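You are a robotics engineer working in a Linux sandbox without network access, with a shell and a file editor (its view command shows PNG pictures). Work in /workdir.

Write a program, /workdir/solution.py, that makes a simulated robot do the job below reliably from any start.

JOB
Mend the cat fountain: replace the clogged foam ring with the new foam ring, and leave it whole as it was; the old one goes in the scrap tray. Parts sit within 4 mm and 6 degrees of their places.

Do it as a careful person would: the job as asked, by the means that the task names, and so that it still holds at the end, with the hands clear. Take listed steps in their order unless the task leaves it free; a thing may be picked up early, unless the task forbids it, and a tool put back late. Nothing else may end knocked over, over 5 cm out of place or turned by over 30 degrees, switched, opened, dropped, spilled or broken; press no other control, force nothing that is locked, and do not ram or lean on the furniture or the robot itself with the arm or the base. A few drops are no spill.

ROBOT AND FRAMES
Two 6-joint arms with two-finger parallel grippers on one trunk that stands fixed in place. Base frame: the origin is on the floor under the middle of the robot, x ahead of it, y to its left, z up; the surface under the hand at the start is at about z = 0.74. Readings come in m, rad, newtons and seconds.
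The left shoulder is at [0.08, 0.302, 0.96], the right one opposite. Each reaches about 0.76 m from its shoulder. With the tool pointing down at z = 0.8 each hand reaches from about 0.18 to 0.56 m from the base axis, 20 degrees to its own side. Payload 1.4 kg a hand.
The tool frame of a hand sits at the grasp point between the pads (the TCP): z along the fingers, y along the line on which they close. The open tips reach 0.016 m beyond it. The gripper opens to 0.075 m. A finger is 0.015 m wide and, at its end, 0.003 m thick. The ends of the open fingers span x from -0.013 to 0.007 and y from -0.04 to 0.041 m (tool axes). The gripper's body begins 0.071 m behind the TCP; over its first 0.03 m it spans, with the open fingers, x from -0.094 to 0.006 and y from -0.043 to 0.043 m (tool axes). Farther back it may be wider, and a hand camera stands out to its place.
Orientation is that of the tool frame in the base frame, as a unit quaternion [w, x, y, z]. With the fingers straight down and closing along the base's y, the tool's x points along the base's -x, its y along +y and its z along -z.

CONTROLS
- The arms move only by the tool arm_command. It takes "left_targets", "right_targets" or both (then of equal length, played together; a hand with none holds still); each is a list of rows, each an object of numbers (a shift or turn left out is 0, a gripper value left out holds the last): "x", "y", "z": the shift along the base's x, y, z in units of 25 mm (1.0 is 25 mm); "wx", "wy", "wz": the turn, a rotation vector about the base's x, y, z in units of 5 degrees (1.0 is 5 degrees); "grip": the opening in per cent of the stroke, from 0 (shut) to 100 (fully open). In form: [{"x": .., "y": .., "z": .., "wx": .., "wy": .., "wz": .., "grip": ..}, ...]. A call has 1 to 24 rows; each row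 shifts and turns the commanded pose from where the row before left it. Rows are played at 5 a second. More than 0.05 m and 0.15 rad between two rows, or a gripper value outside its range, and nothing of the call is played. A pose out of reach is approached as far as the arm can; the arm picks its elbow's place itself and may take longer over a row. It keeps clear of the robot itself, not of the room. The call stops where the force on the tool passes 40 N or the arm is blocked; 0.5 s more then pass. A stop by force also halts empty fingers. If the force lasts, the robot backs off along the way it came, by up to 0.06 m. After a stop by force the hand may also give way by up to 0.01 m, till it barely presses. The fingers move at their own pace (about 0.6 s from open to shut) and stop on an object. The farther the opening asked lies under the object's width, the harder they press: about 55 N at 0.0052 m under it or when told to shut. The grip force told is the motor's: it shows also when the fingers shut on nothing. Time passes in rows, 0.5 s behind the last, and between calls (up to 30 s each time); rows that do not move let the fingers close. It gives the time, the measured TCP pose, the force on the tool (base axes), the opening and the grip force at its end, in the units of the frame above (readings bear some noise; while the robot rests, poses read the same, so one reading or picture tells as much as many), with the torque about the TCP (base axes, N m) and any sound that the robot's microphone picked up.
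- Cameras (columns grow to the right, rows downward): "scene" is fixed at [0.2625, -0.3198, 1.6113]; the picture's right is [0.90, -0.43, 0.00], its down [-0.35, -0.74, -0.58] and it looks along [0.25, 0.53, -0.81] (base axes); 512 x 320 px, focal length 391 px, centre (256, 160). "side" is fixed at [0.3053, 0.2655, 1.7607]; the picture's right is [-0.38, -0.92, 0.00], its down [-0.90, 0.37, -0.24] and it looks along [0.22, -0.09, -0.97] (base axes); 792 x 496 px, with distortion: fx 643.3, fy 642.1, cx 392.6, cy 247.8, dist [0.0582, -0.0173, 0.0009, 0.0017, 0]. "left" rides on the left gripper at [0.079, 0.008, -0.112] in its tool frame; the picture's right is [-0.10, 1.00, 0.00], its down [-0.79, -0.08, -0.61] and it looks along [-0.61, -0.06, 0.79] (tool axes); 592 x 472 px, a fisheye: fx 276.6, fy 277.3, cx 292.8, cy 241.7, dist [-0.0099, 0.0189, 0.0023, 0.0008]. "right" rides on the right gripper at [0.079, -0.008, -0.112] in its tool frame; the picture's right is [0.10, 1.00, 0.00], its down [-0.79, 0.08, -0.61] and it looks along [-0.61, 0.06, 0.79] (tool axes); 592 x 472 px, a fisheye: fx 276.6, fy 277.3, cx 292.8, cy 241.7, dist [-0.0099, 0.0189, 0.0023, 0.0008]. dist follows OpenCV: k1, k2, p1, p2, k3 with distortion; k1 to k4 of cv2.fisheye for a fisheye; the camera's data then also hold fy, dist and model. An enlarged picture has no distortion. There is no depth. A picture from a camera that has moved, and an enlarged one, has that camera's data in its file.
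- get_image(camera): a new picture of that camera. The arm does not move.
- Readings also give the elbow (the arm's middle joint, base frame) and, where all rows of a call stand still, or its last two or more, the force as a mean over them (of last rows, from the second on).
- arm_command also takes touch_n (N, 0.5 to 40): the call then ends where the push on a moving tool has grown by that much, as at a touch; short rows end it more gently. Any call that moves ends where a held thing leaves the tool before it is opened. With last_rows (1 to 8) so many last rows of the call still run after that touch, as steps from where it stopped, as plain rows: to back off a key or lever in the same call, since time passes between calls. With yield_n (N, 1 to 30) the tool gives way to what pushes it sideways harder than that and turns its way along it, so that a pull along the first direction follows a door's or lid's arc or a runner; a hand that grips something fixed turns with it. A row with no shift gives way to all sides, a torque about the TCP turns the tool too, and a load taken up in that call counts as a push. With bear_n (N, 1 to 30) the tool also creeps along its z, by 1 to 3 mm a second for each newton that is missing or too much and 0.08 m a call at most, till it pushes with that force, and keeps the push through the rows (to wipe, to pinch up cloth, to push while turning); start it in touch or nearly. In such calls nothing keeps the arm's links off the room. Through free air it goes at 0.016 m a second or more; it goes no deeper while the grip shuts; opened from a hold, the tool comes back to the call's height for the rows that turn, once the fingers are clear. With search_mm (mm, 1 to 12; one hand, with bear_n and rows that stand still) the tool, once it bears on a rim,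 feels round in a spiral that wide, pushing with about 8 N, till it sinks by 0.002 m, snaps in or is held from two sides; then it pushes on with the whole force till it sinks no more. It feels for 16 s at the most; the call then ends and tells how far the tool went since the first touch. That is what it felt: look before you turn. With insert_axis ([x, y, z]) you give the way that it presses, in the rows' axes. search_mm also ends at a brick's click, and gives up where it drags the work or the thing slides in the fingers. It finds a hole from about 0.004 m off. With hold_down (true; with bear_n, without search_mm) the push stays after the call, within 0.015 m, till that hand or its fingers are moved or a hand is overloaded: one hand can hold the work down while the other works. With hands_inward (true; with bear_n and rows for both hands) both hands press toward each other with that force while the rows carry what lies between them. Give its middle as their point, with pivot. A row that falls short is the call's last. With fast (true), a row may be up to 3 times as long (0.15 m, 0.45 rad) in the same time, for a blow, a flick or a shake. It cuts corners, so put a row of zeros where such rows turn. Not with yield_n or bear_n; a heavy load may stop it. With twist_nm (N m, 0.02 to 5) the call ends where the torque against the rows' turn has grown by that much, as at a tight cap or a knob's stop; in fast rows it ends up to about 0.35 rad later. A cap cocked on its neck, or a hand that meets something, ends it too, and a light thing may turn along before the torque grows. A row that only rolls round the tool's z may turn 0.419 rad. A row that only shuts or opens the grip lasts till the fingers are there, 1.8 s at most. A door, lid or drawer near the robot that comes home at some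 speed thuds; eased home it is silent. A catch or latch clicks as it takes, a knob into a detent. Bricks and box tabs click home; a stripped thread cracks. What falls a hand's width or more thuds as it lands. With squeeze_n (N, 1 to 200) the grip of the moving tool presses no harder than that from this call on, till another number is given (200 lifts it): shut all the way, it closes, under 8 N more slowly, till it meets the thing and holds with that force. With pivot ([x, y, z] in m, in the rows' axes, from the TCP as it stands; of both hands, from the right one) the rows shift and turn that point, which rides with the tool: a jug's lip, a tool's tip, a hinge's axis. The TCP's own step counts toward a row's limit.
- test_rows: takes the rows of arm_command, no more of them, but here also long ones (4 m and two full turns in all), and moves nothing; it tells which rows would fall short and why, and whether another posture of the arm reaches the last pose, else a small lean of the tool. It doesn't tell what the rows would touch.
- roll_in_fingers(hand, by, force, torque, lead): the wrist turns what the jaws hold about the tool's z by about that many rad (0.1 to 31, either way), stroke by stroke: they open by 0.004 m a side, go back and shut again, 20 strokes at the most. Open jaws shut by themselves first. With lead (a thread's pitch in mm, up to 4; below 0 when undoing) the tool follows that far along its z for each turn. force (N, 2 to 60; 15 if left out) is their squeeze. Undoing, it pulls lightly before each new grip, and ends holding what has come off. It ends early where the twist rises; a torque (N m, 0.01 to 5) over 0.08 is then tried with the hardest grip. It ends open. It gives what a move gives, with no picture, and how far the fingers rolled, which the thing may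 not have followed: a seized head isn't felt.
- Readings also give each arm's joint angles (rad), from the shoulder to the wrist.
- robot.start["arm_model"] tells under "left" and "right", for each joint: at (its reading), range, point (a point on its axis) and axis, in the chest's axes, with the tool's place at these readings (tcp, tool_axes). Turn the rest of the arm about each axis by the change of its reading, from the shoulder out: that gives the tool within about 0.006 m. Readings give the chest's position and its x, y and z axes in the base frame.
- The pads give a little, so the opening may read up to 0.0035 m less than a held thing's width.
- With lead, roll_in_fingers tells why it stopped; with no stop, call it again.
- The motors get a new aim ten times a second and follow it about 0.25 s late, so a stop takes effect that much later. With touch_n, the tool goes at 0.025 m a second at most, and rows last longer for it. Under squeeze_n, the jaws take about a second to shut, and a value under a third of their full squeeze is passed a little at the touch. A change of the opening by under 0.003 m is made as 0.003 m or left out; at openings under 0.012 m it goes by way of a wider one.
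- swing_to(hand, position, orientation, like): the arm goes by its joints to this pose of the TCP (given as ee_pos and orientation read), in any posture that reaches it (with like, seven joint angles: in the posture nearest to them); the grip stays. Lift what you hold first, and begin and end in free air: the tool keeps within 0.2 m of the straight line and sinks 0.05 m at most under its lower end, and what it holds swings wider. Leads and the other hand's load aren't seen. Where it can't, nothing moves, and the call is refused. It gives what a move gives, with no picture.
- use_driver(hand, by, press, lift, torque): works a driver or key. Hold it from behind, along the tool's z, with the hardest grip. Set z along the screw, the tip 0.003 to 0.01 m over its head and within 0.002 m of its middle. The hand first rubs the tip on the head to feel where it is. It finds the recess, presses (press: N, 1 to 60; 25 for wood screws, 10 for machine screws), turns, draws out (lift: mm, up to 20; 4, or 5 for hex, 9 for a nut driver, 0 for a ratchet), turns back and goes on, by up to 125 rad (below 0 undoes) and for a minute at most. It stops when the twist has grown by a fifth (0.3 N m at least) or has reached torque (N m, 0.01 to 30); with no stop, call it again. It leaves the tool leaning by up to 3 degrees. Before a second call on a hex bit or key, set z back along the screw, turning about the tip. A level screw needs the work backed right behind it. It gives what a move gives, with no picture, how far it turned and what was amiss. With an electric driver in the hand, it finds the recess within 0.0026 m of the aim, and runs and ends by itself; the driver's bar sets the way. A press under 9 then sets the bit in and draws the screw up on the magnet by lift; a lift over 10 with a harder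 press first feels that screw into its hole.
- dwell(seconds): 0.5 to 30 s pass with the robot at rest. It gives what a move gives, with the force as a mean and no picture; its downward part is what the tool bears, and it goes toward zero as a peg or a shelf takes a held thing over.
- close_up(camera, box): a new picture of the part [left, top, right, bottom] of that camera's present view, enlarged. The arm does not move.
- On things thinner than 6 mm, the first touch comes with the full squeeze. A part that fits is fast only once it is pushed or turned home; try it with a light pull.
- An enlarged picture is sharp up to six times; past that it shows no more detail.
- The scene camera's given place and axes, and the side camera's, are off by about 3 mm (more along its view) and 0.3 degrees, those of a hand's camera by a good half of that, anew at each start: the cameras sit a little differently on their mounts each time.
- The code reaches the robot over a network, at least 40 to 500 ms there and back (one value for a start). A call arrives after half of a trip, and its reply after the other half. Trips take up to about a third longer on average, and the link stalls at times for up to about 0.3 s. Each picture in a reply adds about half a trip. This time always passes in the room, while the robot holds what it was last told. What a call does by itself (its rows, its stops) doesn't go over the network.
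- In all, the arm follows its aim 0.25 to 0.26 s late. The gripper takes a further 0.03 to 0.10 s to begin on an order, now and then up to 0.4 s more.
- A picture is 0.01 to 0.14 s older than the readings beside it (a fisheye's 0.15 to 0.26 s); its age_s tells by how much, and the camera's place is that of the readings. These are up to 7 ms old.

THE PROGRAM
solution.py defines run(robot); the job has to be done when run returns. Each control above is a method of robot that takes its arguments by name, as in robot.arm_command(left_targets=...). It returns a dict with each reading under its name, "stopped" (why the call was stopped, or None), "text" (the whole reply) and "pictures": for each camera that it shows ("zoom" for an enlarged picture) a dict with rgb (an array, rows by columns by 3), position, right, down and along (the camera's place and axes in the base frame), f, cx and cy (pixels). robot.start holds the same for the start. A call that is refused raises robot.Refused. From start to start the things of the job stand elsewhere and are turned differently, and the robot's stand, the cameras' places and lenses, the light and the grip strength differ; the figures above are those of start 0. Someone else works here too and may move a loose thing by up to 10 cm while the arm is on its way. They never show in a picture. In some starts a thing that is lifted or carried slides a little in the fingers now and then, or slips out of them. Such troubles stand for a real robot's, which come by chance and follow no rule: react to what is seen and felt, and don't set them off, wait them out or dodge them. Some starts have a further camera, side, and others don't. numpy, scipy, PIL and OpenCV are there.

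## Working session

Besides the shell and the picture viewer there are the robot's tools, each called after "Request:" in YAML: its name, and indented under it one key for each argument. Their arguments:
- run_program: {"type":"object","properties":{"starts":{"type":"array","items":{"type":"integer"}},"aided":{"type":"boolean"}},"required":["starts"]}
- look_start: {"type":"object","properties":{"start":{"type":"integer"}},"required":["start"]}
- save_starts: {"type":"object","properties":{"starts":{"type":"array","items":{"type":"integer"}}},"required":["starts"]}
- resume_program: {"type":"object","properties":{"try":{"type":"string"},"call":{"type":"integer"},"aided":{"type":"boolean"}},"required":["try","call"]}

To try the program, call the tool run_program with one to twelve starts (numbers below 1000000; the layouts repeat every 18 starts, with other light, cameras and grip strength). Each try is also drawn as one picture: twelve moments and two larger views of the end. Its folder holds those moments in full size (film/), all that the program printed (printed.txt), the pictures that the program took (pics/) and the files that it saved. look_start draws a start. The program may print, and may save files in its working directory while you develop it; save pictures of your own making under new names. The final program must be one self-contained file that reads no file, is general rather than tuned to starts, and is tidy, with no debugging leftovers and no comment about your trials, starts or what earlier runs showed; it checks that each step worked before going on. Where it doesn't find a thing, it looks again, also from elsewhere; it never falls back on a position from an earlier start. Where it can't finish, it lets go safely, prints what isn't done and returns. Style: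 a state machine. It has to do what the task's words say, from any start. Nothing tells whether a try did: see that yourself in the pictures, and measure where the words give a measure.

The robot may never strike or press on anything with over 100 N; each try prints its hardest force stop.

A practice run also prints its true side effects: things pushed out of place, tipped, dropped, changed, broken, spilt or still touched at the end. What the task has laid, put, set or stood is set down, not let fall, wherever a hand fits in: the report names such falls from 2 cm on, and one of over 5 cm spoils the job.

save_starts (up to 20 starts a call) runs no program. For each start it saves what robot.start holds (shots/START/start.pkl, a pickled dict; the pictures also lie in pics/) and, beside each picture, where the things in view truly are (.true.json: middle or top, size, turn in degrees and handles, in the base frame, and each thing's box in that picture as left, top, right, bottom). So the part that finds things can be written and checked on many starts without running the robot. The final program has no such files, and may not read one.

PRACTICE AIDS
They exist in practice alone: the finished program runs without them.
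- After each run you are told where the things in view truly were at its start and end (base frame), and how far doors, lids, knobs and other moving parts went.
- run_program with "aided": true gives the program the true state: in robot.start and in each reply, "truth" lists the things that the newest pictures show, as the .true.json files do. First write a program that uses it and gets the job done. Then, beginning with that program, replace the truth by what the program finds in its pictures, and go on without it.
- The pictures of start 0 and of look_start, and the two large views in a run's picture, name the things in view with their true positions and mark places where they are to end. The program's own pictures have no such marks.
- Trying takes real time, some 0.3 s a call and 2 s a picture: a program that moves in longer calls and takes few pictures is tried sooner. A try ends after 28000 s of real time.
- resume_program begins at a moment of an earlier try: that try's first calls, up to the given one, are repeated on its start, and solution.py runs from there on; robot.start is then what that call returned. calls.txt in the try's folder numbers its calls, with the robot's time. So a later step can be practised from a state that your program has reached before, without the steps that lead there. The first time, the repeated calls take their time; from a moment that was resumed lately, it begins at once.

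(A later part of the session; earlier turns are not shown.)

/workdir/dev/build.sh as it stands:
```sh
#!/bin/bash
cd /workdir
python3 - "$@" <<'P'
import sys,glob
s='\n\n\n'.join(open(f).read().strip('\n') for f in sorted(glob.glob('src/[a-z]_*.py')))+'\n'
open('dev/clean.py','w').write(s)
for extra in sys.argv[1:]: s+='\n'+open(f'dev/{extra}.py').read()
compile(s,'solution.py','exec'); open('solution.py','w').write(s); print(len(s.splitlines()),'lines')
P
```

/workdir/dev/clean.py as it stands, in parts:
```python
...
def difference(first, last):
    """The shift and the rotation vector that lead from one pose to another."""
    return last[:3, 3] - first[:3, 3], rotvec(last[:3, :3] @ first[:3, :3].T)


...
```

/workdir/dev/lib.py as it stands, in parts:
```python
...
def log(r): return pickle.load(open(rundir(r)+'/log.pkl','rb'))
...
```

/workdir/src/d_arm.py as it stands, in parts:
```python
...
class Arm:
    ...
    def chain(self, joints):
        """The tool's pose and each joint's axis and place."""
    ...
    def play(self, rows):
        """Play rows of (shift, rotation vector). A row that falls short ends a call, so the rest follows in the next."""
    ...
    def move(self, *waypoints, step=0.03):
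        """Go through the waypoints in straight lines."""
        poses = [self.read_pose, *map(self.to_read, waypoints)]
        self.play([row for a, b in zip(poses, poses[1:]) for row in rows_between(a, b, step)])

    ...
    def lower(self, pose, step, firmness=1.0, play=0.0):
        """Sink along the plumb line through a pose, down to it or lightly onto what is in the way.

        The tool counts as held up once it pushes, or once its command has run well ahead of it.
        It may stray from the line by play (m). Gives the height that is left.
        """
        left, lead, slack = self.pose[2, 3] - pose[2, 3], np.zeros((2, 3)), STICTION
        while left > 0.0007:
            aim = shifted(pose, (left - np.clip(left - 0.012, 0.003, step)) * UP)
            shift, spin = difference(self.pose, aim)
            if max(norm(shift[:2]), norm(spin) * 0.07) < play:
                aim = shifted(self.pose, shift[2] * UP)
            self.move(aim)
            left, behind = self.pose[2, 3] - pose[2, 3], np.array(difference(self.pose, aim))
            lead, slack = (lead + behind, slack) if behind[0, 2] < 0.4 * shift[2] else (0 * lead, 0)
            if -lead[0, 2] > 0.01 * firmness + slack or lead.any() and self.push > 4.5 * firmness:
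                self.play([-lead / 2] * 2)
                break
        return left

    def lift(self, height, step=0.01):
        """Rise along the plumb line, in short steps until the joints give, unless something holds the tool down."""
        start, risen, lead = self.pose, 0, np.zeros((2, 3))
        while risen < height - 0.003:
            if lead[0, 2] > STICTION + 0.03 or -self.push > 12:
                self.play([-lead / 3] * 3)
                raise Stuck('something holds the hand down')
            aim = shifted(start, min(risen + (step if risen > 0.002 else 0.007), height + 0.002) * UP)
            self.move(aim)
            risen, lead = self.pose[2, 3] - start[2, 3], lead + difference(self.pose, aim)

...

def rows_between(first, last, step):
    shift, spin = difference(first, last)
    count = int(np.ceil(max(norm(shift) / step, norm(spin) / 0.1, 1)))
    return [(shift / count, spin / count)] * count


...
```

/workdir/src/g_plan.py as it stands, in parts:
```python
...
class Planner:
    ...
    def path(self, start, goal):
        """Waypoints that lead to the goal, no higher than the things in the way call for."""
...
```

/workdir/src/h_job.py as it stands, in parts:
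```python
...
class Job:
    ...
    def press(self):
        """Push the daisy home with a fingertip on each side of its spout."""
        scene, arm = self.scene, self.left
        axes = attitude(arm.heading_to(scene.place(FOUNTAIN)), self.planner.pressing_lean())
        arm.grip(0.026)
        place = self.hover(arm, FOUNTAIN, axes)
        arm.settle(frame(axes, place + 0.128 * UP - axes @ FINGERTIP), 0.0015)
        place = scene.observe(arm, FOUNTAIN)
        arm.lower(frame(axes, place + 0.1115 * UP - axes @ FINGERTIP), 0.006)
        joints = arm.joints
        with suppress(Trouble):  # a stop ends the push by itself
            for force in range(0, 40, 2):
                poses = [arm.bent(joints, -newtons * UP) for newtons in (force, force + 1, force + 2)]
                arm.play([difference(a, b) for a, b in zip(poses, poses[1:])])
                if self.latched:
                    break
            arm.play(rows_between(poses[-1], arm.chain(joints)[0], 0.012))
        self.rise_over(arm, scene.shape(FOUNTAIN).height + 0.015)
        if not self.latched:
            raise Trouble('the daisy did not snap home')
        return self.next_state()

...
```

```bash
cd /workdir; python3 -c "
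exec(open('dev/lib.py').read())
L=log('43:137')
for e in L:
    if e['kind']=='call' and e['n'] in (128,130,131,134,137,139,140,146):
        print(e['n'],[{k:round(v,2) for k,v in r.items()} for r in e['args']['left_targets'][:1]],len(e['args']['left_targets']), e['r']['left_joint angles'], e['r']['text'].splitlines()[:1], [l for l in e['r']['text'].splitlines() if 'far' in l])
print(L[-1]['start']['arm_model']['left']['range'])
" | cut -c1-600; cat src/a_geom.py src/b_parts.py; sed -n 268,296p src/g_plan.py
```

```text
128 [{'x': -0.05, 'y': 0.02, 'z': -0.04, 'wx': 0.03, 'wy': 0.09, 'wz': 0.02}] 1 [0.504, 1.171, 0.0, 0.515, 1.408, 2.229, 1.141] ['clock: 221.2'] []
130 [{'x': 0.05, 'y': -0.07, 'z': -0.09, 'wx': 0.8, 'wy': -0.1, 'wz': 0.65}] 4 [0.511, 1.276, 0.0, 0.319, 1.539, 2.251, 1.18] ['clock: 223.1'] ['left hand out of reach, approached as far as the arm can: row 1 (row 1: joint 4 at its end (1 is at the shoulder); short by 0.003 m and 0.052 rad)']
131 [{'x': 0.05, 'y': -0.07, 'z': -0.09, 'wx': 0.8, 'wy': -0.1, 'wz': 0.65}] 3 [0.515, 1.281, 0.0, 0.314, 1.546, 2.262, 1.192] ['clock: 224.1'] ['left hand out of reach, approached as far as the arm can: row 1 (row 1: joint 4 at its end (1 is at the shoulder); short by 0.003 m and 0.087 rad)']
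134 [{'x': -0.53, 'y': 0.17, 'z': -0.13, 'wx': 0.88, 'wy': -0.14, 'wz': 0.69}] 3 [0.532, 1.251, 0.0, 0.419, 1.522, 2.321, 1.279] ['clock: 227.5'] ['left hand out of reach, approached as far as the arm can: row 1 (row 1: joint 4 at its end (1 is at the shoulder); short by 0.005 m and 0.052 rad)']
137 [{'x': 0.44, 'y': -0.32, 'z': -0.19, 'wx': 0.68, 'wy': 0.34, 'wz': 0.56}] 2 [0.553, 1.194, 0.0, 0.576, 1.499, 2.402, 1.401] ['clock: 230.6'] ['left hand out of reach, approached as far as the arm can: row 1 (row 1: joint 4 at its end (1 is at the shoulder); short by 0.014 m and 0.087 rad)']
139 [{'x': 0.45, 'y': -0.34, 'z': -0.19, 'wx': 0.66, 'wy': 0.33, 'wz': 0.56}] 2 [0.553, 1.189, 0.0, 0.588, 1.492, 2.403, 1.401] ['clock: 232.8'] ['left hand out of reach, approached as far as the arm can: row 1 (row 1: joint 4 at its end (1 is at the shoulder); short by 0.015 m and 0.087 rad)']
140 [{'x': 0.45, 'y': -0.34, 'z': -0.19, 'wx': 0.66, 'wy': 0.33, 'wz': 0.56}] 1 [0.553, 1.189, 0.0, 0.59, 1.492, 2.403, 1.401] ['clock: 233.8'] ['left hand out of reach, approached as far as the arm can: row 1 (row 1: joint 4 at its end (1 is at the shoulder); short by 0.015 m and 0.087 rad)']
146 [{'x': -0.4, 'y': 0.21, 'z': -0.7, 'wx': 0.14, 'wy': 0.37, 'wz': -0.08}] 3 [0.552, 1.005, 0.0, 0.972, 1.267, 2.423, 1.372] ['clock: 240.8'] []
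[[-2.58309, 3.01942], [-1.53589, 2.05949], [0.0, 0.0], [0.03491, 3.05433], [-1.53589, 1.53589], [0.03491, 3.10669], [-2.05949, 2.05949]]
"""Replace the cat fountain's clogged foam ring.

The daisy, the top and the filter are lifted off the riser tube and parked on the bench, the old
ring goes into the scrap tray, and the new ring, the filter, the top and the daisy go back on.
All parts are round, so each is located by fitting its circular edges in a hand camera's picture.
The same fits calibrate the arm, whose readings are off by some degrees at each joint.
"""
import re
from contextlib import suppress
from copy import copy
from dataclasses import dataclass
from enum import Enum
from functools import cache, cached_property
from itertools import islice

import cv2
import numpy as np
from scipy.spatial import cKDTree
from scipy.spatial.transform import Rotation

UP = np.array([0.0, 0.0, 1.0])


# ---------------------------------------------------------------- geometry

def lengths(vectors):
    return np.sqrt(np.einsum('...i,...i', vectors, vectors))


def unit(v):
    v = np.asarray(v, float)
    return v / np.maximum(lengths(v), 1e-12)[..., None]


def norm(v):
    return float(np.linalg.norm(v))


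def turn(rotvec):
    return cv2.Rodrigues(np.array(rotvec, float))[0]


def rotvec(matrix):
    return Rotation.from_matrix(matrix).as_rotvec()


def wrap(angle, period=2 * np.pi):
    return (angle + period / 2) % period - period / 2


def frame(rotation=np.eye(3), position=(0, 0, 0)):
    pose = np.eye(4)
    pose[:3, :3], pose[:3, 3] = rotation, position
    return pose


def inverse(pose):
    return frame(pose[:3, :3].T, -pose[:3, :3].T @ pose[:3, 3])


def carry(pose, points):
    return np.asarray(points) @ pose[:3, :3].T + pose[:3, 3]


def shifted(pose, shift):
    return frame(position=shift) @ pose


def difference(first, last):
    """The shift and the rotation vector that lead from one pose to another."""
    return last[:3, 3] - first[:3, 3], rotvec(last[:3, :3] @ first[:3, :3].T)


def about(point, rotation):
    """A rotation about a point."""
    return frame(rotation, point - rotation @ point)


def attitude(heading, lean):
    """Tool axes with the fingers down, leant forward by lean, and the camera facing heading."""
    return turn(heading * UP) @ turn([0, -lean, 0]) @ np.diag([-1.0, 1.0, -1.0])


def heading_of(tools):
    return np.arctan2(-tools[..., 0, 1], tools[..., 1, 1])


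def lean_of(tools):
    heading = heading_of(tools)
    return np.arctan2(tools[..., 0, 2] * np.cos(heading) + tools[..., 1, 2] * np.sin(heading), -tools[..., 2, 2])


def bearing(v):
    return float(np.arctan2(v[1], v[0]))


def ahead(heading):
    return np.array([np.cos(heading), np.sin(heading), 0.0])


def upright(position, yaw=0.0):
    return frame(turn(yaw * UP), position)


def yaw_of(pose):
    return bearing(turn(tilt_of(pose) * unit(np.cross(pose[:3, 2], UP))) @ pose[:3, 0])


def tilt_of(pose):
    return float(np.arctan2(norm(pose[:2, 2]), pose[2, 2]))


def tilts(angles, spacing):
    """Rotations that lay the vertical every way, by each of these angles."""
    return [turn(tilt * way) for tilt in angles
            for way in circle(1, 0, max(1, round(2 * np.pi * np.sin(tilt) / spacing)))]


def circle(radius, height, count):
    a = np.arange(count) * 2 * np.pi / count
    return np.c_[radius * np.cos(a), radius * np.sin(a), np.full(count, height)]


# ---------------------------------------------------------------- the things of the job

RIM_STEP = 0.0005


@dataclass(frozen=True, eq=False)
class Rim:
    """An upright edge that is no circle: points along it, RIM_STEP apart, and their outward normals."""
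    points: np.ndarray
    outward: np.ndarray
    foot: float
    top: float


def petal_rim(count, distance, radius, foot, top):
    angles = np.arange(-1, 1, RIM_STEP / radius)
    ways = circle(1, 0, count)
    outward = np.vstack([np.outer(np.cos(angles), way) + np.outer(np.sin(angles), np.cross(UP, way)) for way in ways])
    return Rim(np.repeat(distance * ways, len(angles), axis=0) + radius * outward, outward, foot, top)


def box_rim(size, corner, top):
    core = np.r_[size / 2 - corner, 0]
    rays = circle(1, 0, int(2 * size.sum() / RIM_STEP))
    points = rays * norm(size) / 2
    for _ in range(20):
        outward = unit(points - points.clip(-core, core))
        edge = points.clip(-core, core) + corner * outward
        points = rays * lengths(edge)[:, None]
    return Rim(edge, outward, 0, top)


@dataclass(frozen=True, eq=False)
class Shape:
    """A thing round an upright axis; all heights count from its foot."""
    circles: tuple = ()  # sharp edges: (radius, height)
    walls: tuple = ()  # cylinders that show an outline: (radius, foot, top)
    solids: tuple = ()  # what blocks the view: (inner radius, outer radius, foot, top)
    rim: Rim = None

    @cached_property
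    def radius(self):
        return max(s[1] for s in self.solids) if self.solids else lengths(self.rim.points).max()

    @cached_property
    def height(self):
        return max(s[3] for s in self.solids) if self.solids else self.rim.top

    @property
    def middle(self):
        return self.height / 2 * UP

    def heights(self, pose):
        """The heights of its lowest and its highest point."""
        found = [pose[2, 3] + z * pose[2, 2] + side * outer * np.sin(tilt_of(pose))
                 for _, outer, foot, top in self.solids for z in (foot, top) for side in (1, -1)]
        return min(found), max(found)

    def resting(self, rotation, place):
        """The pose in which it is turned like this and rests on a place."""
        return frame(rotation, place - np.r_[(rotation @ self.middle)[:2], self.heights(frame(rotation))[0]])


def stack(*layers):
    """One shape out of (shape, height of its foot) pairs."""
    return Shape(tuple((r, z + h) for s, h in layers for r, z in s.circles),
                 tuple((r, a + h, b + h) for s, h in layers for r, a, b in s.walls),
                 tuple((i, o, a + h, b + h) for s, h in layers for i, o, a, b in s.solids))


@dataclass(frozen=True, eq=False)
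class Thing:
    name: str
    shape: Shape
    colour: str
    symmetry: float  # the turn after which it looks the same


@dataclass(frozen=True, eq=False)
class Part(Thing):
    seat: float  # the height of its foot in the whole fountain
    entry: float  # the height of its foot where it meets the tube or the pump
    play: float  # how far off centre it may be there
    hold: float  # how far over its foot it is gripped
    depth: float  # how far beyond the TCP the pads meet it
    width: float
    squeeze: float
    rests: tuple = (0,)  # the tilts at which it can lie on the bare bench
    plunge: float = 0.0  # how much deeper it is gripped where it stands upright
    soft: bool = False  # off the pump, the fingers close to its width only, so that it stays round

    @property
    def pads(self):
        """Where the pads meet it, in the tool frame."""
        return np.array([-0.003, 0, self.depth])

    @property
    def small(self):
        """Whether all of it fits between the fingers."""
        return 2 * self.shape.radius < FULL_OPENING

    def toppled(self, pose):
        """The pose in which it comes to rest if it is let go on the bench in this one."""
        tilt = tilt_of(pose)
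        fall = min(self.rests, key=lambda rest: abs(rest - tilt)) - tilt
        place = np.r_[carry(pose, self.shape.middle)[:2], self.shape.heights(pose)[0]]
        return self.shape.resting(turn(fall * unit(np.cross(UP, pose[:3, 2]))) @ pose[:3, :3], place)


EIGHTH = np.pi / 4
FULL_OPENING = 0.075
TUBE_TOP = 0.0985
BOWL = Shape(circles=((0.078, 0.0032), (0.085, 0.0603), (0.0807, 0.0618), (0.0734, 0.0094), (0.02, 0.0065),
                      (0.02, 0.0333), (0.0048, TUBE_TOP)),
             walls=((0.02, 0.0065, 0.0333), (0.006, 0.036, 0.097)),
             solids=((0, 0.077, 0.003, 0.006), (0.075, 0.078, 0.003, 0.03), (0.077, 0.081, 0.03, 0.055),
                     (0.0807, 0.085, 0.055, 0.0603), (0, 0.02, 0.006, 0.0333), (0, 0.006, 0, TUBE_TOP)))
RING_SHAPE = Shape(circles=((0.029, 0), (0.029, 0.028), (0.022, 0.028), (0.021, 0.027)), walls=((0.029, 0, 0.028),),
                   solids=((0.0215, 0.029, 0, 0.028),))
RING_OVER = about(RING_SHAPE.middle, turn([np.pi, 0, 0]))  # after this turn a ring looks the same
FILTER_SHAPE = Shape(circles=((0.058, 0), (0.058, 0.008), (0.0538, 0.0092), (0.017, 0.0092), (0.014, 0.0092),
                              (0.014, 0.022), (0.0064, 0.022)),
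                     walls=((0.014, 0.009, 0.022),), solids=((0, 0.058, 0, 0.008), (0, 0.014, 0, 0.022)))
TOP_SHAPE = Shape(circles=((0.086, 0.0006), (0.086, 0.0091), (0.0818, 0.0091), (0.0818, 0.003), (0.016, 0.0033),
                           (0.016, 0.0183), (0.0066, 0.0198)),
                  walls=((0.016, 0.0033, 0.0183),),
                  solids=((0, 0.086, 0.0006, 0.003), (0.0818, 0.086, 0.0006, 0.0091), (0, 0.016, 0, 0.0183),
                          (0, 0.0146, 0, 0.0198)))
DAISY_SHAPE = Shape(circles=((0.011, 0), (0.0075, 0), (0.0108, 0.029)), walls=((0.011, 0, 0.02),),
                    solids=((0, 0.011, 0, 0.02), (0, 0.026, 0.0215, 0.028)),
                    rim=petal_rim(8, 0.018, 0.009, 0.0203, 0.0285))

TRAY_SIZE, TRAY_FLOOR, TRAY_WALL = np.array([0.11, 0.13]), 0.004, 0.003

FOUNTAIN = Thing('fountain', BOWL, 'grey', 2 * np.pi)
TRAY = Thing('scrap tray', Shape(rim=box_rim(TRAY_SIZE - TRAY_WALL, 0.009, 0.025)), 'red', np.pi)
OLD_RING = Part('clogged ring', RING_SHAPE, 'dark', np.pi / 18, seat=0.006, entry=0.036, play=0.004,
                hold=0.023, depth=0.01, width=0.0548, squeeze=8, rests=(0, np.pi / 2), soft=True)
NEW_RING = Part('new ring', RING_SHAPE, 'yellow', np.pi / 18, seat=0.006, entry=0.036, play=0.004,
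                hold=0.023, depth=0.01, width=0.0548, squeeze=8, rests=(0, np.pi / 2), soft=True)
FILTER = Part('filter', FILTER_SHAPE, 'grey', np.pi / 3, seat=0.036, entry=TUBE_TOP, play=0.0016,
              hold=0.0202, depth=0.01, width=0.027, squeeze=40)
TOP = Part('top', TOP_SHAPE, 'grey', np.pi / 18, seat=0.062, entry=TUBE_TOP, play=0.0016,
           hold=0.0147, depth=0.01, width=0.0325, squeeze=50)
DAISY = Part('daisy', DAISY_SHAPE, 'grey', EIGHTH, seat=0.082, entry=TUBE_TOP, play=0.0016,
             hold=0.0245, depth=0.005, width=0.055, squeeze=9, rests=(0, 0.94, 2.95, np.pi), plunge=0.007)
AS_FOUND = (OLD_RING, FILTER, TOP, DAISY)
MENDED = (NEW_RING, FILTER, TOP, DAISY)

FINGERTIP = np.array([0, 0, 0.016])
HAND_BALLS = np.array(  # x, y, z in the tool frame, and radius: fingers, body, wrist and camera
    [[x, side * y, z, r] for side in (1, -1) for x, y, z, r in (
        (-1, 40, 8, 8), (-8, 44, -15, 15), (-16, 48, -42, 22), (-22, 38, -85, 34), (-66, 20, -92, 30))]
    + [[-44, 0, -150, 42], [-44, 0, -220, 50], [38, 0, -115, 20], [79, 0, -112, 27]]) / 1000
FINGER_OUTLINE = (
    np.array([[6, 41.5, 9], [6, 43.1, 0], [6, 44.8, -10], [6, 46.4, -15], [6, 48.6, -20], [6, 52.7, -30],
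              [6, 56.8, -40]]) / 1000,
    np.array([[-8, 37.5, 12], [-13.9, 37.5, 4], [-17.3, 37.5, 0], [-24.1, 37.5, -10], [-29.1, 37.5, -20],
              [-35.6, 37.5, -30]]) / 1000)
FINGER_CORNERS = np.array([[x, side * y, z] for side in (1, -1) for z in np.arange(16, -61, -6)
                           for x in (6, max(0.65 * z - 17, -45)) for y in (37.5, max(43 - 0.34 * z, 41))]) / 1000


        def can_end(hand, each, lean):
            return bool(self.ending(hand, each, grasp_of(each, 0, lean), gone))

        def goes_on(each, goal):
            return self.can_be_righted(each, goal) and any(
                self.placing(hand, each, grasp_of(each, 0, lean), goal[:3, 3], but=gone) is not None
                for lean in LEANS for hand in (self.left, self.right) if can_end(hand, each, lean))

        taken = []
        for each in (*(other for other in (TOP, FILTER) if other in self.scene.stack and other is not part), part):
            spots = self.spots(arm, each, taken, 0.06 if askew(grasp) else 0.025)
            goal = next((goal for goal in (self.placing(arm, each, grasp, spot) for spot in spots)
                         if goal is not None and (anywhere or goes_on(each, goal))), None)
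            if goal is None:
                return None
            taken.append((goal[:3, 3], max(each.shape.radius, 0.04), each.shape.height))
        return Route(arm, grasp, goal)

    def fitting_yaw(self, hold, home):
        """The yaw to give a held part in the fountain: the one it had, or one that looks the same."""
        arm, part = hold.arm, hold.part
        place = self.scene.place(FOUNTAIN) + part.seat * UP
        radial = yaw_of(hold.pose) + wrap(arm.heading_to(place) - heading_of(arm.pose))
        home = radial if home is None else radial + wrap(home - radial)
        alike = sorted(home + part.symmetry * np.arange(-18, 19), key=lambda yaw: abs(yaw - radial))
        for yaw in ([home] if abs(home - radial) < 1 else []) + alike[:9]:
            if self.workable(arm, hold.tool_for(upright(place, yaw)), [FOUNTAIN], rise_at(part, FOUNTAIN)):
                return yaw
        raise Trouble(f'the {part.name} cannot be brought over the fountain')
```

```bash
cd /workdir; cat dev/edit.py; python3 - <<'P'
import sys; sys.path.insert(0,'dev')
s=open('src/d_arm.py').read()
s=s.replace("self.play([-lead / 2] * 2)","self.play(rows_for(*-lead, 0.01))").replace("self.play([-lead / 3] * 3)","self.play(rows_for(*-lead, 0.015))")
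s=s.replace('''def rows_between(first, last, step):
    shift, spin = difference(first, last)
    count''','''def rows_for(shift, spin, step):
    count''')
s=s.replace("for row in rows_between(a, b, step)])","for row in rows_for(*difference(a, b), step)])")
open('src/d_arm.py','w').write(s)
s=open('src/h_job.py').read()
s=s.replace("arm.play(rows_between(poses[-1], arm.chain(joints)[0], 0.012))","arm.play(rows_for(*difference(poses[-1], arm.chain(joints)[0]), 0.012))")
open('src/h_job.py','w').write(s)
P
grep -n "rows_between\|rows_for" src/* dev/drop*.py dev/probe.py; dev/build.sh probe
```

```text
def sub(p,*pairs):
    p='/workdir/'+p; s=open(p).read()
    for a,b in pairs:
        assert s.count(a)==1,(p,a,s.count(a)); s=s.replace(a,b)
    open(p,'w').write(s)
def between(p,a,b,new):
    p='/workdir/'+p; s=open(p).read(); i=s.index(a); j=s.index(b,i) if b else len(s)
    open(p,'w').write(s[:i]+new+s[j:])
src/d_arm.py:175:        self.play([row for a, b in zip(poses, poses[1:]) for row in rows_for(*difference(a, b), step)])
src/d_arm.py:202:                self.play(rows_for(*-lead, 0.01))
src/d_arm.py:211:                self.play(rows_for(*-lead, 0.015))
src/d_arm.py:252:def rows_for(shift, spin, step):
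src/h_job.py:305:            arm.play(rows_for(*difference(poses[-1], arm.chain(joints)[0]), 0.012))
dev/drop.py:10:        rows=[r for a,b in zip(poses,poses[1:]) for r in rows_between(a,b,.03)]
2130 lines
```

Request:
run_program:
  starts: [147]
  aided: true

```text
start 147: the program ran to its end; ended at 545 s after 516 calls; force stops 0; side effects: none; picture: runs/044_start147/film.png
truly, at the start (base frame, m): cat fountain bowl middle [0.432, 0.141, 0.789], turned -41.0 degrees; new foam ring middle [0.553, -0.089, 0.754], turned -134.0 degrees; fountain top middle [0.432, 0.141, 0.812], turned -41.0 degrees; daisy spout middle [0.432, 0.141, 0.839], turned -41.0 degrees; scrap top [0.696, -0.025, 0.744], turned -45.0 degrees; seed tube middle [0.127, 0.643, 0.79], turned 45.0 degrees; rain roof middle [0.074, 0.513, 0.758], turned 45.0 degrees; feeder dish middle [-0.039, 0.682, 0.829], turned -45.0 degrees; leaflet middle [0.173, 0.894, 0.873], turned -45.0 degrees
truly, at the end (base frame, m): cat fountain bowl middle [0.432, 0.141, 0.789], turned -41.0 degrees; new foam ring middle [0.432, 0.141, 0.76], turned -133.0 degrees; fountain top middle [0.431, 0.14, 0.812], turned -41.0 degrees; daisy spout middle [0.432, 0.141, 0.839], turned -40.0 degrees; clogged foam ring middle [0.679, -0.033, 0.758], turned -67.0 degrees; scrap top [0.697, -0.025, 0.744], turned -45.0 degrees; rain roof middle [0.074, 0.513, 0.758], turned 45.0 degrees; seed tube middle [0.127, 0.643, 0.79], turned 45.0 degrees
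truly, parts that move: mailer left inner wall turns from 90 (shut) to 0 (open) degrees: 0 at the start, 0 to 0 on the way, 0 at the end; mailer left wall top turns from 90 (shut) to 0 (open) degrees: -0 at the start, -0 to -0 on the way, -0 at the end; mailer left outer wall turns from 90 (shut) to 0 (open) degrees: 0 at the start, 0 to 0 on the way, 0 at the end; mailer left back ear turns from 90 (shut) to 0 (open) degrees: 0 at the start, 0 to 0 on the way, 0 at the end
The fountain is mended and the clogged ring is in the scrap tray.
```

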